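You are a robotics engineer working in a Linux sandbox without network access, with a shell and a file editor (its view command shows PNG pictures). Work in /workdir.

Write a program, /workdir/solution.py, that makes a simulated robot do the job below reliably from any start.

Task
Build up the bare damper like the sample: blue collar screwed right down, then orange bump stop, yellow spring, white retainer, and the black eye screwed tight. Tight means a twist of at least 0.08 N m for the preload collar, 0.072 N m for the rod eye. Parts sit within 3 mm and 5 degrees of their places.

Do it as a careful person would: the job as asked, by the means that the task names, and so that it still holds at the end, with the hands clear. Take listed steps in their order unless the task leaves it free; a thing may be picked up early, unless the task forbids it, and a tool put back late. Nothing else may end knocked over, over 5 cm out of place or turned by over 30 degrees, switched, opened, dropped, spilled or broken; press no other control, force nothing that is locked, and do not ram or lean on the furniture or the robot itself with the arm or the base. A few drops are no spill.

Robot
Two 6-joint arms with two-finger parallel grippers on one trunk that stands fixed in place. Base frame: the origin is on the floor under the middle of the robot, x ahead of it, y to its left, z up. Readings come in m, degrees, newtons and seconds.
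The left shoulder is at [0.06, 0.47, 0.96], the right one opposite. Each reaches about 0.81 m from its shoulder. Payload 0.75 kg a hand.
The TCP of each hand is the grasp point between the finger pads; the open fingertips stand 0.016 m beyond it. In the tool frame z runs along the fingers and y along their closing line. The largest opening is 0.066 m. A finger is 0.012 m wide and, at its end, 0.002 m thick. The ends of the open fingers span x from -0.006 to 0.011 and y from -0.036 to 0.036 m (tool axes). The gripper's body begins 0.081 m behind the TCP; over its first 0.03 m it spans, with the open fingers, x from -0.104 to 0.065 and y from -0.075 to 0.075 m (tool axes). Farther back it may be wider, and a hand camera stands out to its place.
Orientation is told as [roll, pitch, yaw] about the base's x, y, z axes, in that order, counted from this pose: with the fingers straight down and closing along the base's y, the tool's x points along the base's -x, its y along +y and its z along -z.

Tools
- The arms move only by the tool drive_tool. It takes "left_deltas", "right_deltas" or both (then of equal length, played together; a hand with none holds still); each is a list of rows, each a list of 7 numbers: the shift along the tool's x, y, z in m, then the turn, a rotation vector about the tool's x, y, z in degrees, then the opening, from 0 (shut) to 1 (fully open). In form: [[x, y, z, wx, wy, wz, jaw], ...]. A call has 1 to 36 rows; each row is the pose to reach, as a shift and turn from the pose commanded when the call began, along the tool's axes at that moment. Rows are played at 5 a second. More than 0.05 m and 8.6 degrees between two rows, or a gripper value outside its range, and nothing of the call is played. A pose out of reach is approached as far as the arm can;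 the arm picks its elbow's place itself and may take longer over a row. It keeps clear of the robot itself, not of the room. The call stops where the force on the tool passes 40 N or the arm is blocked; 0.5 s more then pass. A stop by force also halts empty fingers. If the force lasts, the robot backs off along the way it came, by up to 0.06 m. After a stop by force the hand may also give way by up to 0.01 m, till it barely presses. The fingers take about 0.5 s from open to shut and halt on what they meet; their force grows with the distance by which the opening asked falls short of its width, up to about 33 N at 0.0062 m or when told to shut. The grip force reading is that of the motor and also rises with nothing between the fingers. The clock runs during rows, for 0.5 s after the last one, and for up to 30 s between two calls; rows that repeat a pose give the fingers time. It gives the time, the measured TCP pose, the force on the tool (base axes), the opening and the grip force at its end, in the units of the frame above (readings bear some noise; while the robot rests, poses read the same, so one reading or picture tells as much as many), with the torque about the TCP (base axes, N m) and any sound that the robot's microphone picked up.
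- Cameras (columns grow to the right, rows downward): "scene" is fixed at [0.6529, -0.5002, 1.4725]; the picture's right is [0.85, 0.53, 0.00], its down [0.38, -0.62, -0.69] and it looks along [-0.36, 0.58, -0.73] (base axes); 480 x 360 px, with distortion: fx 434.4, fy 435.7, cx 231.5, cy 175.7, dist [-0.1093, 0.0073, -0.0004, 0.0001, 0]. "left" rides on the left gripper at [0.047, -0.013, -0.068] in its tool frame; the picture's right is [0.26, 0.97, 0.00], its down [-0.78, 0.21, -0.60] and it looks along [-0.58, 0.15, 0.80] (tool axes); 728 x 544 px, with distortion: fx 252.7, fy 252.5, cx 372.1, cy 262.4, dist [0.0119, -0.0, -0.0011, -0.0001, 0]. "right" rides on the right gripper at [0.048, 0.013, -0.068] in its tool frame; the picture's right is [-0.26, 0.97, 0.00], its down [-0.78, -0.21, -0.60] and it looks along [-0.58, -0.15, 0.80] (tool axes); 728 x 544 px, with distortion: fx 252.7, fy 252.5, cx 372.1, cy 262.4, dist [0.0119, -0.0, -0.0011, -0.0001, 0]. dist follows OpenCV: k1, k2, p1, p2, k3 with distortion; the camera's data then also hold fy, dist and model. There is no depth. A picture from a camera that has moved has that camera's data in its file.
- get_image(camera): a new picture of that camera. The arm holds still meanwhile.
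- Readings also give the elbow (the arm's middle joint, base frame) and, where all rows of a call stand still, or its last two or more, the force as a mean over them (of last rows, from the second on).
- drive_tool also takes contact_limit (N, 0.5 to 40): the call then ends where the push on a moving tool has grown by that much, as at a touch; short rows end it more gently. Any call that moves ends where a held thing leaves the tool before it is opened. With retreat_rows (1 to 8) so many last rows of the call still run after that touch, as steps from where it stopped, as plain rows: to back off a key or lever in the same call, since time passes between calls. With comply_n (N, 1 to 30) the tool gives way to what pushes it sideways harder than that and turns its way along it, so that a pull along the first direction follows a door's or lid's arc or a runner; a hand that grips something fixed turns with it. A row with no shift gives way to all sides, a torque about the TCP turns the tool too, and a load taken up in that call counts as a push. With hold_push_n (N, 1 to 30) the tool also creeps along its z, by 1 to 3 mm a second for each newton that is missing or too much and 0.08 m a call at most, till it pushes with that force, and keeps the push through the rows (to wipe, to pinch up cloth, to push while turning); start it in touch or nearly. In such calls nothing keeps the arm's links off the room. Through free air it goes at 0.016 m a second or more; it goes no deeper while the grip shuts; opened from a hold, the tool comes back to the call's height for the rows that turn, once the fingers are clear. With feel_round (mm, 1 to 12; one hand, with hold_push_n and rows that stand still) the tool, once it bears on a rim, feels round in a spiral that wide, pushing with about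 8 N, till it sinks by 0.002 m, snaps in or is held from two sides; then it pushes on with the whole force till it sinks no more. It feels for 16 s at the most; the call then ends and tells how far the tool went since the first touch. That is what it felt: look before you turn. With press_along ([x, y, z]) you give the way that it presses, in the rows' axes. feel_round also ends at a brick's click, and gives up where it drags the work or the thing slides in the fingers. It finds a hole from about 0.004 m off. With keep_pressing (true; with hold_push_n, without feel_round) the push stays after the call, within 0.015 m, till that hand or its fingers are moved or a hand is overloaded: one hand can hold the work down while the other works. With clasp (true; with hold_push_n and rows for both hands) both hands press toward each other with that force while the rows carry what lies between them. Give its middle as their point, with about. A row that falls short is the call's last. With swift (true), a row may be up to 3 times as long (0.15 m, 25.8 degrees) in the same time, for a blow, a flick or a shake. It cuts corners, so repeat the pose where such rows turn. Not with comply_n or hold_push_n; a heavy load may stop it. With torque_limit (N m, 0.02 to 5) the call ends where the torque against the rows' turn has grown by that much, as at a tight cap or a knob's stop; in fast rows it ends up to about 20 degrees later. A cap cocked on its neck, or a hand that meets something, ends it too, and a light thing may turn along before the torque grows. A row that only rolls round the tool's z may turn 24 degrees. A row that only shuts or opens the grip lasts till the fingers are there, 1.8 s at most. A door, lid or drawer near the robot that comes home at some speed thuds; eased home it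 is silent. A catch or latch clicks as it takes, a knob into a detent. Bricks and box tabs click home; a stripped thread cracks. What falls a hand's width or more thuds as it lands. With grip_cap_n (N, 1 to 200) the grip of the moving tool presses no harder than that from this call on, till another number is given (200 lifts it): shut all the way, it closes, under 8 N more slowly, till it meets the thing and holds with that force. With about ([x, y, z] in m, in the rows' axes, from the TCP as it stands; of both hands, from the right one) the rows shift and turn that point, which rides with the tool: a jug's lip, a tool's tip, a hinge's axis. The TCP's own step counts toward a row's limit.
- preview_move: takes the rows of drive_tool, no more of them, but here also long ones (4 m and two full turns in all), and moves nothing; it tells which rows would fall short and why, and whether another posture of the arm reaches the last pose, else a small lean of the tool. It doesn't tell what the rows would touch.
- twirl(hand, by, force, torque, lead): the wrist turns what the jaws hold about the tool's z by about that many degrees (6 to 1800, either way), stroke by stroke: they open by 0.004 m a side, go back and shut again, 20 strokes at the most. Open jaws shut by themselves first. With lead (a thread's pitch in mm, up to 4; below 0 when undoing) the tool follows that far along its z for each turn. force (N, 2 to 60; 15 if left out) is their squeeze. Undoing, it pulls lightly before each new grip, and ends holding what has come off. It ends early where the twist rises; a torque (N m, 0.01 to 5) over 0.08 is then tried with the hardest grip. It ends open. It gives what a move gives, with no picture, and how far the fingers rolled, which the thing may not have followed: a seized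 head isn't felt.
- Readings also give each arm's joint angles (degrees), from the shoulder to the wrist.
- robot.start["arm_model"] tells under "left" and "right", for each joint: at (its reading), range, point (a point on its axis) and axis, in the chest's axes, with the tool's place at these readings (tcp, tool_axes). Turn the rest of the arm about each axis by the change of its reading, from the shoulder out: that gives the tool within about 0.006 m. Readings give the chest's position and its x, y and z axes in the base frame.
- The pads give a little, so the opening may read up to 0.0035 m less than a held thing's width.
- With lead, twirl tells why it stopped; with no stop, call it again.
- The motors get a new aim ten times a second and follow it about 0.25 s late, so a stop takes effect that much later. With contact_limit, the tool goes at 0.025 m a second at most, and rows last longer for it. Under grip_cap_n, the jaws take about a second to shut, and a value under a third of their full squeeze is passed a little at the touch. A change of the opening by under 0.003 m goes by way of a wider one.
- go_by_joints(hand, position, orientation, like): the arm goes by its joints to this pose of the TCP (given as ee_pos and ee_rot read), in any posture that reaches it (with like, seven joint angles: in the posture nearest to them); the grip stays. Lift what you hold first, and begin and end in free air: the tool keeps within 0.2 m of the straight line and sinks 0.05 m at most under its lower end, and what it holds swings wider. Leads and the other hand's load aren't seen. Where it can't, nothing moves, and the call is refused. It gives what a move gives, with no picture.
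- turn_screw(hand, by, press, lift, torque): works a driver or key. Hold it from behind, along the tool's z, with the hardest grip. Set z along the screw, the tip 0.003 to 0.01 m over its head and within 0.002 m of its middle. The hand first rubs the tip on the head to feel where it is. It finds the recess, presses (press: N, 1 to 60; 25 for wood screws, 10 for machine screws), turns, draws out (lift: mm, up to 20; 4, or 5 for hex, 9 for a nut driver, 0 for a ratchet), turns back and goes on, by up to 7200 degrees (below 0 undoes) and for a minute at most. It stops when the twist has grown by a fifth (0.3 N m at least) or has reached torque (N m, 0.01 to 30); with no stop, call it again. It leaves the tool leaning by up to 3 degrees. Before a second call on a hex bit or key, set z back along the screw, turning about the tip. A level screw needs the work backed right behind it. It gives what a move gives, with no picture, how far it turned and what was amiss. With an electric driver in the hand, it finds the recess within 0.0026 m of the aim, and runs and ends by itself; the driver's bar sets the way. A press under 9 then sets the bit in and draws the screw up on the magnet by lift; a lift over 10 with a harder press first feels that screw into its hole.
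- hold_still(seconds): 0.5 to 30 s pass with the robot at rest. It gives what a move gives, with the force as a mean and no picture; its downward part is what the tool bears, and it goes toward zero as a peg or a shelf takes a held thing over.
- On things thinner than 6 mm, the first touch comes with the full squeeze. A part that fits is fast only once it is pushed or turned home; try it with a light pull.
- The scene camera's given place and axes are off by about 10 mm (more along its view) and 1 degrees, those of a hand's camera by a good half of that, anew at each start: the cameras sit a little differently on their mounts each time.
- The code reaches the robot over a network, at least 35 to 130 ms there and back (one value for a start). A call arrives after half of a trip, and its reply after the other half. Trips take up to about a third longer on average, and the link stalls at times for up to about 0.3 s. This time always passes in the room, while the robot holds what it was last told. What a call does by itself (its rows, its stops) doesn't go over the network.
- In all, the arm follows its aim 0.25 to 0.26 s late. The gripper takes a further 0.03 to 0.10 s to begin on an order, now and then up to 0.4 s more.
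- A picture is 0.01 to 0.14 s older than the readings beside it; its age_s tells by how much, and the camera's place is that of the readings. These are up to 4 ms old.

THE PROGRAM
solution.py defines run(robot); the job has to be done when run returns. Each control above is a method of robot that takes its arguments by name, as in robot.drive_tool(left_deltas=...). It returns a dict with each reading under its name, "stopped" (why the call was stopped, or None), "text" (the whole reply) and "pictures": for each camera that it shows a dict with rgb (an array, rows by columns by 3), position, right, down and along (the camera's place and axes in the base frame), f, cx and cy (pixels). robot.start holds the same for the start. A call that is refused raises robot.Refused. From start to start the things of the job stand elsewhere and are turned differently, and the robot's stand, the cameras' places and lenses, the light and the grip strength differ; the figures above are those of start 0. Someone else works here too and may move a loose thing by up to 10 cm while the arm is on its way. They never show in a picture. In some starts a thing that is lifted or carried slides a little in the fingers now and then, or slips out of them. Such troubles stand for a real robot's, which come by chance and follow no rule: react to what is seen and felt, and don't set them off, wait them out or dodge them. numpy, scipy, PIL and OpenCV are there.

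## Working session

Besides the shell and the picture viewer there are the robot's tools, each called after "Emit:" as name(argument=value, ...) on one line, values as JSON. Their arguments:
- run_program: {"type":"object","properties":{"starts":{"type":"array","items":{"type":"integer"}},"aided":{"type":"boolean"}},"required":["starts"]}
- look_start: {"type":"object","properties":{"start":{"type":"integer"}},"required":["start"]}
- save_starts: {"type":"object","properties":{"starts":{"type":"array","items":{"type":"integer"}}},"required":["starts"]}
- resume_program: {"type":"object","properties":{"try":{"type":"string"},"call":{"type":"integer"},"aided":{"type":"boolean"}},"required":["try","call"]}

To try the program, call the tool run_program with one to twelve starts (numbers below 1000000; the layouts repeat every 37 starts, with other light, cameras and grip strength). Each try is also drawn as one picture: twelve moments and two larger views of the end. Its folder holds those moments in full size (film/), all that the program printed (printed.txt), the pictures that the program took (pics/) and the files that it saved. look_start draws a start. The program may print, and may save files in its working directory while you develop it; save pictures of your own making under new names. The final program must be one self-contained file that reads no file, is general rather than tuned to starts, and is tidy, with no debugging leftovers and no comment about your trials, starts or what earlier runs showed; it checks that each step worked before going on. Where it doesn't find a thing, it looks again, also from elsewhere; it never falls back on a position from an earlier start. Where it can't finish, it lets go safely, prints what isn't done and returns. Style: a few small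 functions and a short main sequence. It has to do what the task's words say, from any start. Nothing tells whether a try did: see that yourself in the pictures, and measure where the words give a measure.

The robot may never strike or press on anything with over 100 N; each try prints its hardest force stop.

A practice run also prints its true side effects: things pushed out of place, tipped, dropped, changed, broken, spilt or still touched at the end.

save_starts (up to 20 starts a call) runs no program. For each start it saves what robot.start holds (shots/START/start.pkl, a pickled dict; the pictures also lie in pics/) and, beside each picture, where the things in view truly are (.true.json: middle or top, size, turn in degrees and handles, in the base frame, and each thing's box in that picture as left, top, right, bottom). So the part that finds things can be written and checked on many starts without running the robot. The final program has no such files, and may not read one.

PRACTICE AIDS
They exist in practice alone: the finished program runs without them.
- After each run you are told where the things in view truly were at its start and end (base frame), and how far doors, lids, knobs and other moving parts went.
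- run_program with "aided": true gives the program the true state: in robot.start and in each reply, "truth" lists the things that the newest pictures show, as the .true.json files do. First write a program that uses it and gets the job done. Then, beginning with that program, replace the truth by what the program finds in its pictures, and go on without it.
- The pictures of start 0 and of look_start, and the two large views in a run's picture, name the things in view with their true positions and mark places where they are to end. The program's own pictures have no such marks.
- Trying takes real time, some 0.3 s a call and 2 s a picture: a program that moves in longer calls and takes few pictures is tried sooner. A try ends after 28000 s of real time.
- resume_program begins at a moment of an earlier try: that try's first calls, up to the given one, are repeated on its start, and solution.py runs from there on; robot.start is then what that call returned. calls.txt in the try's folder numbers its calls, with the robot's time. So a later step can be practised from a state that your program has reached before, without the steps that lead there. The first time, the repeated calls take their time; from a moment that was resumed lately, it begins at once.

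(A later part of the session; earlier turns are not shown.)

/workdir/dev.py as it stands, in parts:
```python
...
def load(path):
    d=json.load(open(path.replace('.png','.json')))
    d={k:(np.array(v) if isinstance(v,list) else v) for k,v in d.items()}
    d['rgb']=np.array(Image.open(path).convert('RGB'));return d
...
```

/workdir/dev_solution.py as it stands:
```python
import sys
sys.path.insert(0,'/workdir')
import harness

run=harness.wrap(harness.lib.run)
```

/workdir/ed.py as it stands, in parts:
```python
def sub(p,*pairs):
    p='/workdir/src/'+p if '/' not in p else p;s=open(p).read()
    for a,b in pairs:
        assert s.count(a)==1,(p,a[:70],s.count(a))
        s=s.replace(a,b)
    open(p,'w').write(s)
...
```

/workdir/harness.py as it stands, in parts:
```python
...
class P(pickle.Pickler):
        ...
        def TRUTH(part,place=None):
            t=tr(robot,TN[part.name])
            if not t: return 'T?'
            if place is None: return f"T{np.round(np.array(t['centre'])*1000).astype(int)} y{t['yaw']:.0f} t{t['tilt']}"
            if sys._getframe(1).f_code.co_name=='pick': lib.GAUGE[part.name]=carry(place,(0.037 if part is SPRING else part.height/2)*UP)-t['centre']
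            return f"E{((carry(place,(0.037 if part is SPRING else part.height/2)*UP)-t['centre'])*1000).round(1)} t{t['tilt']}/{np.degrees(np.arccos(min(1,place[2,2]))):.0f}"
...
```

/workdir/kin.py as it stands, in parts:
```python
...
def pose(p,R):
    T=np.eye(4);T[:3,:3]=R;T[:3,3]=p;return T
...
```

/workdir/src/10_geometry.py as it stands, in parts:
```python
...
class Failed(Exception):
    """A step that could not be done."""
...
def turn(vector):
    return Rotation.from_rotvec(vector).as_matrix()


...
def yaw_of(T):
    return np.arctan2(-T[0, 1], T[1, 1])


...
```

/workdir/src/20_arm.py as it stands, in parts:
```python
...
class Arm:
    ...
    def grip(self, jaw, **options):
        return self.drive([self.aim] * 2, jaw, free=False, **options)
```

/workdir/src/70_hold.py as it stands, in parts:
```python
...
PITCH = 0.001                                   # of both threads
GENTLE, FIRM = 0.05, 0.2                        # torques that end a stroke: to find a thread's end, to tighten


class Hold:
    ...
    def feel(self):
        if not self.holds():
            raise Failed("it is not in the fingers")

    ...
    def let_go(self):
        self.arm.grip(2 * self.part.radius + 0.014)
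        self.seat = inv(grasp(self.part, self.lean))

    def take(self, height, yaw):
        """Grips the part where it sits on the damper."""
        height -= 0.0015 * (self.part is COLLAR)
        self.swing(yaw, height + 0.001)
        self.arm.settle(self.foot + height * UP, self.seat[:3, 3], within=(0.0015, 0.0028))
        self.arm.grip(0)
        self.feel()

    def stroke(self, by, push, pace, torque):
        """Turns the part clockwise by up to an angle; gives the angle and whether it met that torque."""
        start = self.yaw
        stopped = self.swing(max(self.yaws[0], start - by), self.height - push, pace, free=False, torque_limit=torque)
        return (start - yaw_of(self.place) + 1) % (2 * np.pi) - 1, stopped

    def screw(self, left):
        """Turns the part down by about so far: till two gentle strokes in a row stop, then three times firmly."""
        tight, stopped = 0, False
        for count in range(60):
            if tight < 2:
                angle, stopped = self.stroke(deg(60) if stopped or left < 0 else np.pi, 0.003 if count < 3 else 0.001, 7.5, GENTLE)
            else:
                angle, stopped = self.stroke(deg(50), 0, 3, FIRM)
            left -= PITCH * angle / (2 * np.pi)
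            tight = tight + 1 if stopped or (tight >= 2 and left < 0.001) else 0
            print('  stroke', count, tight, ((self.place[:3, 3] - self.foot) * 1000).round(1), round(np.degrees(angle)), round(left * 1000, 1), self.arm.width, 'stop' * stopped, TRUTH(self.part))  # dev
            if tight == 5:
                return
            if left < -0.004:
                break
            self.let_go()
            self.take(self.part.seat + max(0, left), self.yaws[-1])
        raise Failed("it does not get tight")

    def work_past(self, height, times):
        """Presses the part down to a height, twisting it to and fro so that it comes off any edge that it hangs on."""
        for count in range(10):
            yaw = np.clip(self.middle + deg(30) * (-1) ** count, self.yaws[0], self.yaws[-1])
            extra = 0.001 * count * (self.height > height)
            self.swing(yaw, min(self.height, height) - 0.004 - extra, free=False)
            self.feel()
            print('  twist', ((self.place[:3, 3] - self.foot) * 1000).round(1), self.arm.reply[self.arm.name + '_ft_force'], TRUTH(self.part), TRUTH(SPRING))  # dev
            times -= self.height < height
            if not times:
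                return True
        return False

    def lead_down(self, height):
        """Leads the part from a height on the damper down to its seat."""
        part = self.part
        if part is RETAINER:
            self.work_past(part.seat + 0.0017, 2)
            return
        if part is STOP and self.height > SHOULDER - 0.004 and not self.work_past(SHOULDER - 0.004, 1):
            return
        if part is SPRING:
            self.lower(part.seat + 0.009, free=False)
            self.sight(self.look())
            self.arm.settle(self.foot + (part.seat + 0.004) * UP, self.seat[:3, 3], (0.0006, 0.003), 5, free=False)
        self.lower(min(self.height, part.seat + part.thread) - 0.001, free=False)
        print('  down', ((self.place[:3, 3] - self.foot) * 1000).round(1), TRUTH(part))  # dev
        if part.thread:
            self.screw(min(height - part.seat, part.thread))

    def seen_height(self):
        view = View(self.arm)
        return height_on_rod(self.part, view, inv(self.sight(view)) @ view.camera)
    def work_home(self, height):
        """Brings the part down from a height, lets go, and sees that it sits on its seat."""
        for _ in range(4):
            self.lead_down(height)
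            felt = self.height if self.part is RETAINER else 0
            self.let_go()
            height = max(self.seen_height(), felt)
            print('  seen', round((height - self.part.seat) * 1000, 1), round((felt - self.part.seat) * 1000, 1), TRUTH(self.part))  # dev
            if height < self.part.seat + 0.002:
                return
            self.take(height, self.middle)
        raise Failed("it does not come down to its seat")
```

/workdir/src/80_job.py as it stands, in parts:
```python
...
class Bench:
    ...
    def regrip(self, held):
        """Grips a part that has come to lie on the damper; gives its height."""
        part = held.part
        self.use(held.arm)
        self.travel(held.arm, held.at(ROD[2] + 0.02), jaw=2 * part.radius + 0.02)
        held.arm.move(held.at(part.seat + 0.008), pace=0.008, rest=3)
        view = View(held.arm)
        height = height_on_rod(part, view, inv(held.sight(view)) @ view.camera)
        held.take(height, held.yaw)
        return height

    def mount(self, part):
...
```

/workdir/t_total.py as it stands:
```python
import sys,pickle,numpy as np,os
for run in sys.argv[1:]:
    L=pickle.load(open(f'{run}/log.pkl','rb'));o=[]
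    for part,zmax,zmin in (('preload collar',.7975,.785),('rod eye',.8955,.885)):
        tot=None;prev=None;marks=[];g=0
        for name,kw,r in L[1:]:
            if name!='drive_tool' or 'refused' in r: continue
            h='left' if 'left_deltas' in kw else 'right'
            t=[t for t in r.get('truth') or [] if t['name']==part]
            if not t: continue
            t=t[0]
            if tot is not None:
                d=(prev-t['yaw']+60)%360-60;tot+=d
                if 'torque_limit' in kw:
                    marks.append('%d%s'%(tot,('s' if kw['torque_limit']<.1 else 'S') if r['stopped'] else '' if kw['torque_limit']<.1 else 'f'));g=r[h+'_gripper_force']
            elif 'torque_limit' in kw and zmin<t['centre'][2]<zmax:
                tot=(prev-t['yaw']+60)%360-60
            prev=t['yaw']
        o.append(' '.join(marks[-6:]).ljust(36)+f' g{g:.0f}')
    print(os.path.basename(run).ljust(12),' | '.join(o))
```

```bash
cd /workdir; paste /tmp/e57.txt /tmp/e47.txt | expand -t 70 | cut -c1-150
```

```text
total 1329.9491639053526                                              total 1329.6348102608235
air h124.7 e59.0 r104.0 s20.0 M7 0.014 Fz0.6 0.0281 0.0               air h127.5 e-74.0 r-136.0 s-103.0 M7 0.038 Fz1.7 0.028 0.1
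air h118.6 e59.0 r104.0 s20.0 M7 0.035 Fz-1.2 0.0281 0.1              air h121.4 e-74.0 r-136.0 s-103.0 M7 0.021 Fz1.9 0.028 0.1
air h112.6 e59.0 r104.0 s20.0 M7 0.022 Fz0.4 0.0281 0.0               air h115.4 e-74.0 r-136.0 s-103.0 M7 0.032 Fz2.7 0.028 0.1
air h106.8 e59.0 r104.0 s20.0 M7 -0.004 Fz-0.2 0.0281 0.0             air h109.5 e-74.0 r-136.0 s-103.0 M7 0.045 Fz-1.1 0.028 0.0
air back h111.9 e59.0 r104.0 s20.0 M7 -0.035 Fz3.7 0.0281 0.0         air back h114.9 e-74.0 r-136.0 s-103.0 M7 -0.037 Fz1.4 0.028 0.1
air back h118.0 e59.0 r104.0 s20.0 M7 -0.055 Fz2.4 0.0281 0.0         air back h120.8 e-74.0 r-136.0 s-103.0 M7 0.003 Fz2.3 0.028 0.0
air back h124.2 e59.0 r104.0 s20.0 M7 -0.025 Fz2.7 0.0281 0.2         air back h126.8 e-74.0 r-136.0 s-103.0 M7 -0.03 Fz-0.6 0.028 0.0
air back h129.8 e59.0 r104.0 s20.0 M7 -0.035 Fz1.8 0.0281 0.1         air back h132.9 e-74.0 r-136.0 s-103.0 M7 -0.01 Fz1.4 0.028 0.0
shank h125.3 e54.0 r104.0 s20.0 M7 0.017 Fz0.4 0.0137 22.0            shank h127.4 e-79.0 r-136.0 s-103.0 M7 0.036 Fz-2.4 0.0134 33.0
shank h119.0 e47.0 r104.0 s20.0 M7 0.048 Fz0.6 0.0137 22.4            shank h121.2 e-86.0 r-136.0 s-103.0 M7 0.062 Fz0.0 0.0134 32.8
shank h113.0 e41.0 r104.0 s20.0 M7 0.045 Fz5.0 0.0137 21.8            shank h115.4 e-91.0 r-136.0 s-103.0 M7 0.061 Fz-1.6 0.0134 33.4
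shank h107.4 e36.0 r104.0 s20.0 M7 0.046 Fz3.2 0.0137 22.3            shank h109.4 e-97.0 r-136.0 s-103.0 M7 0.032 Fz-1.4 0.0134 32.9
shank h100.9 e29.0 r104.0 s20.0 M7 -0.005 Fz3.9 0.0137 22.2           shank h103.1 e-104.0 r-136.0 s-103.0 M7 0.063 Fz0.9 0.0134 32.8
shank h95.4 e24.0 r103.0 s20.0 M7 0.008 Fz0.3 0.0137 22.3             shank h97.2 e-110.0 r-136.0 s-103.0 M7 0.064 Fz-0.1 0.0134 32.7
shank h89.4 e17.0 r103.0 s20.0 M7 0.027 Fz0.2 0.0137 22.0             shank h91.3 e-116.0 r-136.0 s-103.0 M7 0.057 Fz-0.1 0.0134 32.7
shank h83.3 e11.0 r103.0 s20.0 M7 0.067 Fz0.0 0.0137 22.0             shank h85.3 e-122.0 r-136.0 s-103.0 M7 0.035 Fz-0.2 0.0134 32.9
shank h77.3 e5.0 r103.0 s20.0 M7 0.047 Fz2.5 0.0137 21.9              shank h79.1 e-128.0 r-136.0 s-103.0 M7 0.076 Fz0.0 0.0134 32.8
shank h71.3 e-1.0 r103.0 s20.0 M7 0.086 Fz2.0 0.0137 22.4             shank h72.9 e-134.0 r-136.0 s-103.0 M7 0.05 Fz-3.6 0.0134 33.0
shank h65.5 e-6.0 r103.0 s20.0 M7 0.096 Fz2.0 0.0137 22.7             shank h67.1 e-140.0 r-136.0 s-103.0 M7 0.019 Fz-3.9 0.0134 32.9
shank h59.4 e-13.0 r103.0 s20.0 M7 0.118 Fz0.6 0.0137 22.3            shank h61.2 e-146.0 r-136.0 s-103.0 M7 0.147 Fz-5.5 0.0134 32.6
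shank h53.4 e-19.0 r103.0 s20.0 M7 0.076 Fz0.8 0.0137 22.0            shank h55.5 e-152.0 r-136.0 s-103.0 M7 0.099 Fz-0.6 0.0134 33.1
shank h47.3 e-25.0 r102.0 s20.0 M7 0.136 Fz1.9 0.0137 22.5            shank h49.3 e-158.0 r-136.0 s-103.0 M7 0.069 Fz-0.1 0.0134 32.7
shank h41.4 e-30.0 r102.0 s20.0 M7 0.086 Fz2.7 0.0137 21.9            shank h43.2 e-164.0 r-136.0 s-103.0 M7 0.098 Fz-0.1 0.0134 32.9
shank h35.4 e-36.0 r102.0 s20.0 M7 0.109 Fz2.1 0.0137 22.1            shank h37.1 e-170.0 r-137.0 s-103.0 M7 0.108 Fz0.3 0.0134 32.8
shank h29.4 e-40.0 r102.0 s20.0 M7 0.134 Fz-0.3 0.0137 22.1           shank h31.2 e-176.0 r-137.0 s-103.0 M7 0.109 Fz-0.7 0.0134 33.3
shank h23.2 e-40.0 r102.0 s20.0 M7 0.088 Fz-0.3 0.0137 21.8           shank h25.4 e178.0 r-137.0 s-104.0 M7 0.143 Fz-0.2 0.0134 33.0
shank h17.1 e-40.0 r102.0 s20.0 M7 0.065 Fz6.9 0.0134 22.4            shank h19.4 e172.0 r-137.0 s-104.0 M7 0.073 Fz0.1 0.0134 33.2
shank h10.8 e-40.0 r102.0 s19.0 M7 0.045 Fz6.4 0.0129 21.8            shank h13.1 e166.0 r-137.0 s-104.0 M7 0.09 Fz0.1 0.0134 32.8
shank h5.1 e-41.0 r101.0 s19.0 M7 0.096 Fz3.4 0.0128 22.0             shank h7.4 e161.0 r-138.0 s-104.0 M7 0.119 Fz0.0 0.0134 32.6
shank h-0.7 e-45.0 r101.0 s19.0 M7 0.072 Fz2.9 0.0128 22.0            shank h1.2 e154.0 r-138.0 s-104.0 M7 0.132 Fz0.0 0.0134 33.2
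shank h-6.5 e-50.0 r101.0 s19.0 M7 0.12 Fz2.0 0.0128 21.9             shank h-4.8 e149.0 r-138.0 s-104.0 M7 0.183 Fz0.4 0.0134 33.2
shank h-12.6 e-55.0 r101.0 s19.0 M7 0.147 Fz3.8 0.0128 22.1           shank h-10.7 e143.0 r-138.0 s-104.0 M7 0.19 Fz-3.1 0.0134 32.9
shank h125.4 e-55.0 r101.0 s19.0 M7 0.096 Fz-2.1 0.013 21.9           shank h127.9 e138.0 r-139.0 s-104.0 M7 0.15 Fz-9.6 0.0133 32.6
shank h119.5 e-58.0 r101.0 s19.0 M7 0.175 Fz0.4 0.013 22.3            shank h121.7 e132.0 r-139.0 s-104.0 M7 0.212 Fz-8.0 0.0133 32.9
shank h113.7 e-63.0 r100.0 s19.0 M7 0.146 Fz-6.9 0.013 21.8           shank h115.9 e126.0 r-139.0 s-105.0 M7 0.234 Fz-3.5 0.0133 32.8
shank h107.9 e-67.0 r100.0 s19.0 M7 0.187 Fz-3.5 0.013 22.1           shank h109.8 e120.0 r-140.0 s-106.0 M7 0.196 Fz-4.2 0.0132 33.1
shank h101.7 e-70.0 r100.0 s19.0 M7 0.191 Fz-3.9 0.0131 21.7          shank h103.9 e115.0 r-141.0 s-106.0 M7 0.265 Fz-4.8 0.0132 32.6
shank h95.8 e-70.0 r100.0 s18.0 M7 0.144 Fz-4.6 0.0137 22.3           shank h98.3 e113.0 r-141.0 s-106.0 M7 0.211 Fz-4.6 0.0133 32.7
shank h89.5 e-71.0 r100.0 s18.0 M7 0.144 Fz0.2 0.0138 21.9            shank h91.8 e112.0 r-141.0 s-106.0 M7 0.174 Fz-9.9 0.0134 33.3
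shank h83.7 e-71.0 r99.0 s18.0 M7 0.117 Fz0.4 0.0138 21.8             shank h85.9 e111.0 r-141.0 s-106.0 M7 0.184 Fz-12.0 0.0133 32.8
shank h77.4 e-71.0 r99.0 s18.0 M7 0.054 Fz0.2 0.0136 22.0             shank h79.8 e111.0 r-141.0 s-106.0 M7 0.149 Fz-3.4 0.0131 33.2
shank h71.3 e-71.0 r99.0 s18.0 M7 0.038 Fz-0.3 0.013 22.3             shank h73.6 e111.0 r-141.0 s-106.0 M7 0.111 Fz-3.3 0.0127 32.7
shank h65.4 e-72.0 r99.0 s18.0 M7 0.126 Fz-0.3 0.0129 21.9            shank h67.7 e110.0 r-142.0 s-106.0 M7 0.176 Fz-0.9 0.0127 32.2
shank h59.7 e-72.0 r99.0 s18.0 M7 0.117 Fz-0.6 0.0129 22.6            shank h62.0 e108.0 r-142.0 s-106.0 M7 0.292 Fz-2.5 0.0127 33.4
shank h53.5 e-74.0 r99.0 s18.0 M7 0.165 Fz-6.1 0.0135 21.9            shank h56.1 e103.0 r-142.0 s-106.0 M7 0.294 Fz-1.5 0.0127 32.7
shank h47.6 e-75.0 r99.0 s18.0 M7 0.187 Fz-8.6 0.0136 21.7            shank h50.1 e98.0 r-142.0 s-107.0 M7 0.255 Fz-1.2 0.0128 33.1
shank h41.5 e-76.0 r98.0 s18.0 M7 0.133 Fz-7.1 0.0137 21.3            shank h44.1 e97.0 r-143.0 s-107.0 M7 0.275 Fz-0.9 0.0131 33.7
shank h35.5 e-76.0 r98.0 s18.0 M7 0.095 Fz-5.4 0.0137 22.3            shank h37.9 e96.0 r-143.0 s-107.0 M7 0.302 Fz-8.3 0.0134 33.3
shank h29.1 e-76.0 r98.0 s18.0 M7 0.094 Fz-3.5 0.0137 21.7            shank h31.9 e96.0 r-143.0 s-107.0 M7 0.25 Fz-3.5 0.0135 33.3
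shank h22.8 e-76.0 r98.0 s18.0 M7 0.035 Fz-5.7 0.0133 22.1            shank h25.8 e95.0 r-143.0 s-107.0 M7 0.202 Fz-1.0 0.0135 33.8
shank h16.9 e-76.0 r98.0 s18.0 M7 0.067 Fz-5.1 0.0128 22.4            shank h19.7 e95.0 r-143.0 s-107.0 M7 0.123 Fz0.0 0.0133 33.0
shank h11.3 e-77.0 r98.0 s18.0 M7 0.135 Fz1.0 0.0128 22.3             shank h13.5 e94.0 r-143.0 s-107.0 M7 0.12 Fz-1.1 0.0131 32.7
shank h5.5 e-78.0 r98.0 s17.0 M7 0.156 Fz-2.3 0.0131 22.0             shank h7.8 e94.0 r-144.0 s-107.0 M7 0.136 Fz-2.7 0.013 33.5
shank h-0.8 e-79.0 r97.0 s17.0 M7 0.1 Fz-6.9 0.0134 22.2              shank h2.2 e93.0 r-144.0 s-107.0 M7 0.247 Fz-0.9 0.0131 33.0
shank h-7.0 e-79.0 r97.0 s17.0 M7 0.137 Fz-2.8 0.0134 22.4            shank h-4.0 e89.0 r-144.0 s-107.0 M7 0.288 Fz-7.6 0.0131 33.0
shank h-12.7 e-80.0 r97.0 s17.0 M7 0.13 Fz-9.1 0.0139 21.9            shank h-10.0 e88.0 r-144.0 s-108.0 M7 0.285 Fz-3.4 0.0133 33.4
head 0 h99.2 e-80.0 r97.0 s17.0 M7 0.045 Fz-0.1 0.0068 22.0           head 0 h90.0 e88.0 r-144.0 s-108.0 M7 0.055 Fz-1.8 0.0066 33.2
head 90 h8.6 e-80.0 r97.0 s17.0 M7 0.035 Fz-0.7 0.0137 21.5           head 90 h-0.8 e88.0 r-144.0 s-108.0 M7 0.064 Fz-0.2 0.0135 33.4
undo h99.9 e-80.0 r97.0 s17.0 M7 -0.036 Fz-3.7 0.0065 22.2            undo h90.2 e88.0 r-144.0 s-107.0 M7 -0.093 Fz-6.9 0.0065 33.2
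undo h100.8 e-80.0 r97.0 s17.0 M7 -0.074 Fz-4.0 0.0065 22.0           undo h91.2 e89.0 r-144.0 s-107.0 M7 -0.144 Fz-8.4 0.0065 32.9
undo h101.9 e-79.0 r97.0 s17.0 M7 -0.141 Fz-1.7 0.0065 22.2           undo h91.9 e89.0 r-144.0 s-107.0 M7 -0.163 Fz-4.3 0.0065 31.9
undo h102.7 e-78.0 r98.0 s17.0 M7 -0.096 Fz-2.3 0.0066 22.0           undo h93.0 e90.0 r-144.0 s-107.0 M7 -0.192 Fz-5.6 0.0065 32.4
undo h103.9 e-77.0 r98.0 s17.0 M7 -0.145 Fz-3.3 0.0066 21.9           undo h94.0 e91.0 r-143.0 s-107.0 M7 -0.143 Fz-6.1 0.0065 33.1
undo h104.6 e-77.0 r98.0 s18.0 M7 -0.16 Fz-0.4 0.0066 22.1            undo h95.1 e92.0 r-143.0 s-107.0 M7 -0.203 Fz-5.3 0.0065 32.3
undo h105.8 e-75.0 r98.0 s18.0 M7 -0.126 Fz-0.2 0.0066 21.9           undo h95.8 e92.0 r-143.0 s-106.0 M7 -0.164 Fz-8.5 0.0065 33.5
undo h106.5 e-75.0 r98.0 s18.0 M7 -0.118 Fz0.2 0.0066 21.3            undo h96.8 e93.0 r-142.0 s-106.0 M7 -0.154 Fz-6.4 0.0065 32.9
undo h107.7 e-73.0 r99.0 s18.0 M7 -0.112 Fz-3.9 0.0066 22.0           undo h97.8 e94.0 r-142.0 s-106.0 M7 -0.191 Fz-2.6 0.0065 33.0
undo h109.1 e-72.0 r99.0 s18.0 M7 -0.152 Fz-2.9 0.0066 21.8           undo h98.9 e95.0 r-141.0 s-105.0 M7 -0.163 Fz-8.1 0.0065 32.9
flats h107.9 e-72.0 r99.0 s18.0 M7 0.081 Fz-2.7 0.0065 22.3           flats h98.4 e95.0 r-141.0 s-106.0 M7 0.058 Fz-7.4 0.0065 33.3
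flats h106.1 e-73.0 r99.0 s18.0 M7 0.154 Fz-0.3 0.0066 21.7           flats h96.8 e95.0 r-142.0 s-106.0 M7 0.168 Fz-9.8 0.0065 32.8
flats h104.2 e-74.0 r98.0 s18.0 M7 0.155 Fz-0.5 0.0066 22.3           flats h94.7 e93.0 r-143.0 s-107.0 M7 0.207 Fz-7.5 0.0065 33.2
flats h102.3 e-76.0 r98.0 s18.0 M7 0.182 Fz-0.1 0.0066 21.9           flats h93.0 e92.0 r-143.0 s-107.0 M7 0.269 Fz-8.4 0.0065 33.2
flats h100.6 e-78.0 r98.0 s17.0 M7 0.194 Fz-0.3 0.0066 21.6           flats h91.1 e91.0 r-143.0 s-107.0 M7 0.284 Fz0.6 0.0065 32.7
flats h98.5 e-80.0 r98.0 s17.0 M7 0.155 Fz-0.4 0.0066 21.6            flats h89.2 e89.0 r-144.0 s-107.0 M7 0.347 Fz-9.4 0.0065 32.8
flats h96.4 e-81.0 r97.0 s17.0 M7 0.189 Fz-1.5 0.0066 21.9            flats h86.9 e87.0 r-144.0 s-107.0 M7 0.305 Fz-0.3 0.0065 33.1
flats h94.5 e-83.0 r97.0 s17.0 M7 0.185 Fz-1.4 0.0066 21.7            flats h85.2 e86.0 r-144.0 s-108.0 M7 0.331 Fz-5.0 0.0065 33.1
flats h92.4 e-85.0 r97.0 s17.0 M7 0.184 Fz-0.2 0.0066 21.9            flats h83.0 e84.0 r-144.0 s-108.0 M7 0.32 Fz-5.2 0.0066 32.8
flats h90.7 e-87.0 r97.0 s17.0 M7 0.194 Fz-0.1 0.0072 22.1            flats h81.2 e82.0 r-145.0 s-108.0 M7 0.311 Fz-4.1 0.0066 33.1
flats h88.5 e-88.0 r96.0 s17.0 M7 0.236 Fz0.4 0.0072 22.1             flats h79.1 e80.0 r-145.0 s-108.0 M7 0.329 Fz-3.2 0.0066 32.8
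flats h86.6 e-90.0 r96.0 s17.0 M7 0.248 Fz-4.4 0.0073 21.9            flats h77.2 e78.0 r-145.0 s-108.0 M7 0.365 Fz-5.4 0.0066 32.9
flats h84.8 e-91.0 r96.0 s16.0 M7 0.256 Fz-4.8 0.0073 21.8            flats h75.3 e77.0 r-146.0 s-108.0 M7 0.331 Fz-4.5 0.0068 32.7
flats h82.8 e-93.0 r96.0 s16.0 M7 0.317 Fz-4.0 0.0071 22.4            flats h73.1 e75.0 r-146.0 s-108.0 M7 0.4 Fz-3.7 0.0068 33.1
flats h80.7 e-95.0 r95.0 s16.0 M7 0.258 Fz-4.8 0.0071 21.5            flats h71.5 e73.0 r-146.0 s-109.0 M7 0.396 Fz-6.5 0.0068 33.1
flats h78.8 e-96.0 r95.0 s16.0 M7 0.309 Fz-7.4 0.0073 22.0            flats h69.3 e71.0 r-146.0 s-109.0 M7 0.36 Fz-4.5 0.0069 33.2
flats h76.9 e-98.0 r95.0 s16.0 M7 0.268 Fz-3.2 0.0073 21.5            flats h67.3 e70.0 r-147.0 s-109.0 M7 0.376 Fz-7.1 0.0069 32.6
flats h74.8 e-100.0 r95.0 s16.0 M7 0.271 Fz-1.3 0.0073 21.9           flats h65.4 e68.0 r-147.0 s-109.0 M7 0.43 Fz-3.6 0.0069 33.1
flats h72.8 e-102.0 r94.0 s16.0 M7 0.318 Fz-0.1 0.0073 21.6           flats h63.7 e66.0 r-147.0 s-109.0 M7 0.384 Fz-5.1 0.0069 32.5
flats h70.8 e-104.0 r94.0 s15.0 M7 0.331 Fz-0.9 0.0073 22.2           flats h61.4 e64.0 r-148.0 s-109.0 M7 0.389 Fz-5.2 0.0069 33.9
flats h68.6 e-106.0 r94.0 s15.0 M7 0.3 Fz-2.6 0.0073 21.8             flats h59.4 e63.0 r-148.0 s-109.0 M7 0.423 Fz-2.4 0.0071 33.3
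flats h66.8 e-108.0 r94.0 s15.0 M7 0.301 Fz-1.4 0.0073 22.1           flats h57.7 e61.0 r-148.0 s-110.0 M7 0.455 Fz-0.7 0.0071 33.0
flats h64.7 e-109.0 r93.0 s15.0 M7 0.308 Fz-4.3 0.0074 21.8           flats h55.6 e59.0 r-149.0 s-110.0 M7 0.414 Fz-4.1 0.0071 33.3
flats h63.1 e-111.0 r93.0 s15.0 M7 0.292 Fz-1.3 0.0074 21.7           flats h53.6 e57.0 r-149.0 s-110.0 M7 0.399 Fz-3.2 0.0075 32.4
flats h61.1 e-112.0 r93.0 s15.0 M7 0.333 Fz-2.9 0.0075 21.9           flats h51.6 e56.0 r-149.0 s-110.0 M7 0.427 Fz-4.2 0.0075 32.7
flats h58.9 e-114.0 r93.0 s15.0 M7 0.307 Fz-1.9 0.0073 21.7           flats h49.6 e54.0 r-149.0 s-110.0 M7 0.399 Fz-1.8 0.0076 33.1
flats h56.7 e-114.0 r92.0 s15.0 M7 0.268 Fz-4.0 0.0079 21.5           flats h47.5 e52.0 r-150.0 s-110.0 M7 0.469 Fz-2.8 0.0076 33.1
flats h54.9 e-115.0 r92.0 s14.0 M7 0.328 Fz-3.8 0.0079 22.2           flats h45.9 e51.0 r-150.0 s-110.0 M7 0.469 Fz-3.1 0.0077 33.6
flats h52.6 e-116.0 r92.0 s14.0 M7 0.287 Fz-2.7 0.0085 21.9           flats h43.8 e49.0 r-150.0 s-111.0 M7 0.467 Fz-2.8 0.0078 33.1
flats h50.8 e-117.0 r92.0 s14.0 M7 0.292 Fz0.7 0.0088 22.5            flats h41.8 e48.0 r-151.0 s-111.0 M7 0.466 Fz-3.5 0.0077 33.1
flats h48.7 e-118.0 r91.0 s14.0 M7 0.258 Fz-1.8 0.0088 22.4           flats h39.8 e47.0 r-151.0 s-111.0 M7 0.466 Fz-6.1 0.0072 33.2
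flats h46.7 e-119.0 r91.0 s14.0 M7 0.279 Fz-2.7 0.009 21.8            flats h37.6 e45.0 r-151.0 s-111.0 M7 0.462 Fz-5.7 0.0082 33.5
flats h44.5 e-120.0 r91.0 s14.0 M7 0.316 Fz0.3 0.009 21.6             flats h35.8 e44.0 r-152.0 s-111.0 M7 0.512 Fz-0.2 0.0083 33.5
flats h42.9 e-120.0 r91.0 s14.0 M7 0.265 Fz0.2 0.0092 22.2            flats h33.7 e43.0 r-152.0 s-111.0 M7 0.462 Fz0.7 0.0082 32.9
flats h40.6 e-121.0 r90.0 s14.0 M7 0.264 Fz0.0 0.0098 22.7            flats h31.6 e42.0 r-152.0 s-111.0 M7 0.456 Fz-0.2 0.0083 32.8
flats h38.3 e-122.0 r90.0 s13.0 M7 0.254 Fz-0.1 0.0097 21.3           flats h29.9 e41.0 r-152.0 s-112.0 M7 0.497 Fz0.3 0.0084 33.0
flats h36.7 e-123.0 r90.0 s13.0 M7 0.249 Fz0.3 0.0098 22.0            flats h27.8 e40.0 r-153.0 s-112.0 M7 0.463 Fz-6.9 0.0087 32.5
flats h34.5 e-123.0 r90.0 s13.0 M7 0.273 Fz-0.3 0.0101 21.7           flats h26.0 e39.0 r-153.0 s-112.0 M7 0.495 Fz-0.6 0.009 32.5
flats h32.7 e-124.0 r90.0 s13.0 M7 0.32 Fz0.5 0.0102 21.9             flats h23.7 e38.0 r-153.0 s-112.0 M7 0.485 Fz0.5 0.009 33.2
flats h30.2 e-125.0 r89.0 s13.0 M7 0.27 Fz0.8 0.0109 22.2             flats h21.7 e37.0 r-154.0 s-112.0 M7 0.456 Fz0.2 0.0097 33.4
end h29.3 e-125.0 r89.0 s13.0 M7 -0.004 Fz-2.0 0.0296 0.0             end h21.7 e37.0 r-154.0 s-112.0 M7 -0.016 Fz0.9 0.0301 0.0
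```

```bash
cd /workdir; cat runs/024_start1/printed.txt runs/024_start2/printed.txt | cut -c1-140; grep -E "^[0-9]" runs/024_start2/dbg.txt | tail -5
```

```text
right 31.6
8 0.03 [  1.   0. 123.] 150  -33.0 0.874 [-11.2, -13.4, -0.6]
9 0.03 [  1.   0. 123.] 59  -94.0 0.874 [7.5, 5.7, 1.8]
10 0.03 [  1.  -1. 123.] 29 torque -124.0 0.874 [-7.5, -5.3, -4.3]
11 0.05 [  0.   1. 126.] 15 torque -132.0 0.874 [-9.5, -6.2, -5.5]
12 0.05 [  0.   0. 126.] 3 torque -128.0 0.874 [-9.9, -5.7, -4.9]
13 0.07 [  0.   1. 126.] 15 torque -132.0 0.874 [-9.4, -5.4, -5.7]
14 0.07 [  1.  -1. 124.] 4 torque -129.0 0.874 [-9.8, -5.7, -4.4]
15 0.09 [  1.  -1. 124.] 21 torque -132.0 0.874 [-9.2, -6.3, -3.3]
16 0.09 [  1.   0. 125.] 6 torque -127.0 0.874 [-9.5, -6.0, -4.0]
17 0.11 [  1.  -1. 123.] 21 torque -133.0 0.874 [-7.5, -4.9, -4.8]
18 0.11 [ -0.   1. 126.] 3 torque -128.0 0.874 [-10.2, -6.3, -4.4]
19 0.13 [  1.  -1. 123.] 30 torque -132.0 0.874 [-6.8, -4.3, -3.4]
20 0.16 [  1.   3. 125.] 31 torque -131.0 0.874 [-6.5, -4.4, -4.6]
21 0.2 [  1.   1. 124.] 34 torque -133.0 0.874 [-6.6, -2.7, -5.3]
22 0.25 [  1.  -0. 123.] 59  -134.0 0.874 [10.8, 9.1, -0.5]
right 24.0
10 0.03 [  1.   1. 123.] 110  174.0 0.874 [-9.1, -16.4, 0.0]
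11 0.03 [  1.   1. 123.] 60  114.0 0.874 [-2.0, -4.4, -15.2]
12 0.03 [ -0.  -0. 124.] 60  45.0 0.874 [-3.0, -5.9, -13.2]
13 0.03 [  1.   0. 127.] 60  -14.0 0.874 [-2.0, -3.7, -8.3]
14 0.03 [  1.  -0. 124.] 30 torque -52.0 0.874 [-8.5, -5.8, -3.9]
15 0.05 [  0.  -2. 126.] 19 torque -52.0 0.874 [-9.3, -7.1, -5.2]
16 0.05 [  0.  -1. 121.] 20 torque -52.0 0.874 [-8.8, -5.1, -4.0]
17 0.07 [  1.   0. 124.] 24 torque -52.0 0.874 [-7.2, -4.9, -6.4]
18 0.07 [ -2.  -2. 122.] 59  -52.0 0.874 [-3.6, -4.9, -7.9]
19 0.09 [  1.   1. 125.] 18 torque -52.0 0.874 [-8.5, -5.4, -6.3]
20 0.09 [ -3.  -3. 127.] 59  -52.0 0.874 [-6.7, -9.7, -2.4]
21 0.11 [  1.   0. 123.] 22 torque -52.0 0.874 [-7.0, -3.6, -6.2]
22 0.11 [  1.   0. 124.] 23 torque -52.0 0.874 [-6.7, -4.0, -5.3]
23 0.13 [  1.   0. 124.] 22 torque -52.0 0.874 [-7.8, -4.9, -4.5]
24 0.16 [  1.   1. 123.] 28 torque -52.0 0.874 [-6.6, -4.2, -4.7]
25 0.2 [  0.   0. 124.] 25 torque -52.0 0.874 [-6.1, -3.6, -4.4]
26 0.25 [ -0.  -1. 121.] 59  -52.0 0.874 [1.8, 1.2, -5.4]
5 0.03 [  1.   1. 124.] 110  19.0 0.876 [-8.0, -15.2, 1.2]
6 0.03 [  1.   1. 124.] 110  -95.0 0.876 [-9.4, -16.7, 0.5]
7 0.03 [  1.   1. 124.] 110  157.0 0.875 [-8.7, -16.6, -0.1]
8 0.03 [  1.   1. 124.] 110  40.0 0.875 [-1.9, -5.5, -0.3]
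9 0.03 [  1.   1. 122.] 110  -70.0 0.875 [-8.7, -16.8, 0.0]
```

```bash
cd /workdir; cat > t_phase.py <<'E'
import sys,pickle,numpy as np,os
for run in sys.argv[1:]:
    L=pickle.load(open(f'{run}/log.pkl','rb'));tot=None;prev=None;lo,hi=-1e9,1e9;S=[];st={}
    for name,kw,r in L[1:]:
        if name!='drive_tool' or 'refused' in r: continue
        T={t['name']:t for t in r.get('truth') or []};t=T.get('rod eye')
        if not t: continue
        if tot is not None: tot+=(prev-t['yaw']+60)%360-60
        elif 'torque_limit' in kw and .885<t['centre'][2]<.8955: tot=(prev-t['yaw']+60)%360-60
        prev=t['yaw']
        if tot is not None:
            z=t['foot_top_z'][0]*1000;S.append((tot,z))
            if 300<tot<1380: lo=max(lo,tot+(z-.5-874.5)*360);hi=min(hi,tot+(z+.5-874.5)*360)
            for k in ('spring retainer','coil spring','preload collar'):
                if k in T: st.setdefault(k,[]).append((tot,tuple(T[k]['foot_top_z'])))
    ch=lambda v:[(int(a),b) for i,(a,b) in enumerate(v) if i==0 or b!=v[i-1][1]][:3]
    if S: print(os.path.basename(run),'t(874.5) in',round(lo),round(hi),'end',S[-1],ch(st.get('spring retainer',[])),ch(st.get('coil spring',[])))
E
python t_phase.py runs/024_* runs/031_* runs/030_* runs/027_start1[589]
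```

```text
024_start1 t(874.5) in 1168 1200 end (1443.0, 874.0) [(150, (0.75, 0.759))] [(150, (0.75, 0.824))]
024_start2 t(874.5) in 1164 1232 end (1458.0, 874.0) [(109, (0.75, 0.759))] [(109, (0.75, 0.824))]
031_start47 t(874.5) in 1183 1246 end (1581.0, 873.0) [(75, (0.865, 0.874))] [(75, (0.796, 0.87))]
031_start57 t(874.5) in 1186 1188 end (1520.0, 874.0) [(76, (0.865, 0.874))] [(76, (0.796, 0.87))]
030_start38 t(874.5) in 1185 1243 end (1511.0, 874.0) [(75, (0.865, 0.874))] [(75, (0.796, 0.87))]
030_start40 t(874.5) in 1193 1247 end (1492.0, 874.0) [(73, (0.865, 0.874))] [(73, (0.796, 0.87))]
030_start42 t(874.5) in 1179 1242 end (1472.0, 874.0) [(77, (0.865, 0.874))] [(77, (0.796, 0.87))]
030_start46 t(874.5) in 1183 1183 end (1502.0, 874.0) [(66, (0.865, 0.874))] [(66, (0.796, 0.87))]
030_start54 t(874.5) in 1181 1243 end (1502.0, 874.0) [(74, (0.865, 0.874))] [(74, (0.796, 0.87))]
030_start57 t(874.5) in 1184 1247 end (1475.0, 874.0) [(76, (0.865, 0.874))] [(76, (0.796, 0.87))]
030_start65 t(874.5) in 1187 1243 end (1515.0, 874.0) [(74, (0.865, 0.874))] [(74, (0.796, 0.87))]
030_start66 t(874.5) in 1187 1213 end (1494.0, 874.0) [(51, (0.865, 0.874))] [(51, (0.796, 0.87))]
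027_start15 t(874.5) in 1189 1245 end (1511.0, 874.0) [(73, (0.865, 0.874))] [(73, (0.796, 0.87))]
027_start18 t(874.5) in 1208 1253 end (1528.0, 874.0) [(70, (0.865, 0.874))] [(70, (0.796, 0.87))]
027_start19 t(874.5) in 1190 1246 end (1500.0, 874.0) [(73, (0.865, 0.874))] [(73, (0.796, 0.87))]
```

```bash
cd /workdir; grep -E "^(flats|undo|end)" runs/031_start47/dbg.txt | awk '{print $5,$6,$9}' | uniq -f1 ; python - <<'E'
import pickle
L=pickle.load(open('/workdir/runs/031_start47/log.pkl','rb'))
for t in L[-1][2]['truth'] if L[-1][0]!='note' else L[-2][2]['truth']:
    if t['name'] in('rod eye','spring retainer','coil spring','preload collar','bump stop'): print(t)
E
```

```text
88.0 0.874 0.865
37.0 0.873 0.865
{'name': 'bump stop', 'centre': [0.435, -0.14, 0.844], 'size': [0.016, 0.016, 0.012], 'yaw': 166.0, 'tilt': 0, 'foot_top_z': [0.838, 0.85]}
{'name': 'coil spring', 'centre': [0.435, -0.139, 0.833], 'size': [0.029, 0.029, 0.074], 'yaw': -112.0, 'tilt': 0, 'foot_top_z': [0.796, 0.87]}
{'name': 'spring retainer', 'centre': [0.435, -0.14, 0.869], 'size': [0.031, 0.031, 0.009], 'yaw': -154.0, 'tilt': 0, 'foot_top_z': [0.865, 0.874]}
{'name': 'preload collar', 'centre': [0.435, -0.14, 0.791], 'size': [0.033, 0.033, 0.009], 'yaw': 25.0, 'tilt': 0, 'foot_top_z': [0.787, 0.796]}
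{'name': 'rod eye', 'centre': [0.435, -0.14, 0.889], 'size': [0.014, 0.014, 0.03], 'yaw': 37.0, 'tilt': 0, 'foot_top_z': [0.873, 0.904]}
```

Emit:
look_start(start=57)

```text
time: 0.0
left_ee_pos: [0.2899, 0.0144, 1.0372]
left_ee_rot: [0.8, 0.4, -0.1]
left_ft_force: [-0.1, -1.3, 0.9]
left_moment: [-0.02, 0.03, -0.03]
left_grip_width: 0.0658
left_gripper_force: 0.1
left_joint angles: [63.2, 34.9, 0.0, 42.5, 0.1, 103.5, 63.1]
left_elbow: [0.1611, 0.2737, 1.1723]
right_ee_pos: [0.2894, -0.2054, 1.129]
right_ee_rot: [-0.5, 0.4, 0.0]
right_ft_force: [0.6, -0.8, 0.5]
right_moment: [0.02, 0.0, -0.03]
right_grip_width: 0.0659
right_gripper_force: 0.0
right_joint angles: [49.1, 0.2, 0.0, 76.6, 0.0, 104.0, 49.0]
right_elbow: [0.0995, -0.423, 1.2612]
chest position: [0.0001, 0.0002, 0.9599]
chest axes: [[1.0, -0.0002, 0.0], [0.0002, 1.0, 0.0], [0.0, 0.0, 1.0]]
pictures: runs/032_start57/pics/000_scene.png, runs/032_start57/pics/000_right.png, runs/032_start57/pics/000_left.png
```

View /workdir/runs/032_start57/pics/000_scene.png

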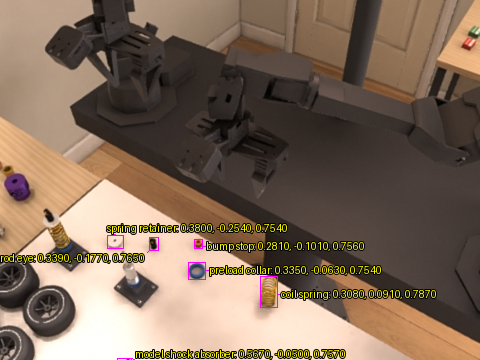

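```bash
cd /workdir
python - <<'E'
from ed import *
sub('70_hold.py',
('''GENTLE, FIRM = 0.05, 0.2                        # torques that end a stroke: to find a thread's end, to tighten
''','''GENTLE, FIRM, HARD = 0.05, 0.2, 0.3             # torques that end a stroke: at a thread's end, and to tighten
HEAD = 0.0145                                   # from a grip on the eye's shank up to one on its flat head
'''),
('''        self.arm.grip(0)
        self.feel()

    def stroke''','''        self.arm.grip(0)

    def stroke'''),
('''        return (start - yaw_of(self.place) + 1) % (2 * np.pi) - 1, stopped
''','''        angle = (start - yaw_of(self.place) + 1) % (2 * np.pi) - 1
        self.yaw = start - angle
        return angle, stopped
'''),
('''            self.take(self.part.seat + max(0, left), self.yaws[-1])
        raise Failed("it does not get tight")
''','''            self.take(self.part.seat + max(0, left), self.yaws[-1])
            self.feel()
        raise Failed("it does not get tight")

    def tighten_head(self):
        """Turns the eye on by its flat head, till two strokes in a row stop or one pries the fingers apart."""
        stops = 0
        for _ in range(14):
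            self.let_go()
            self.seat = self.seat @ pose(-HEAD * UP)
            self.take(EYE.seat, min(self.yaws[-1], self.yaw + np.pi / 2 * (self.yaw < self.yaws[0] + deg(15))))
            width = self.arm.width
            if width < 0.005:
                raise Failed("it is not in the fingers")
            before = TRUTH(EYE)  # dev
            stops = stops + 1 if self.stroke(deg(30), 0, 3, HARD)[1] else 0
            print('  head', stops, width, self.arm.width, round(np.degrees(self.yaw)), before, TRUTH(EYE))  # dev
            if stops == 2 or self.arm.width > width + 0.0012:
                return
        raise Failed("it does not get tight")
'''),
('''            self.screw(min(height - part.seat, part.thread))
''','''            self.screw(min(height - part.seat, part.thread))
        if part is EYE:
            self.tighten_head()
'''),
('''            self.take(height, self.middle)
''','''            self.take(height, self.middle)
            self.feel()
'''))
sub('80_job.py',('''        held.take(height, held.yaw)
''','''        held.take(height, held.yaw)
        held.feel()
'''))
E
cp dev_solution.py solution.py; python -c "import harness"
```

```text
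(no output)
```

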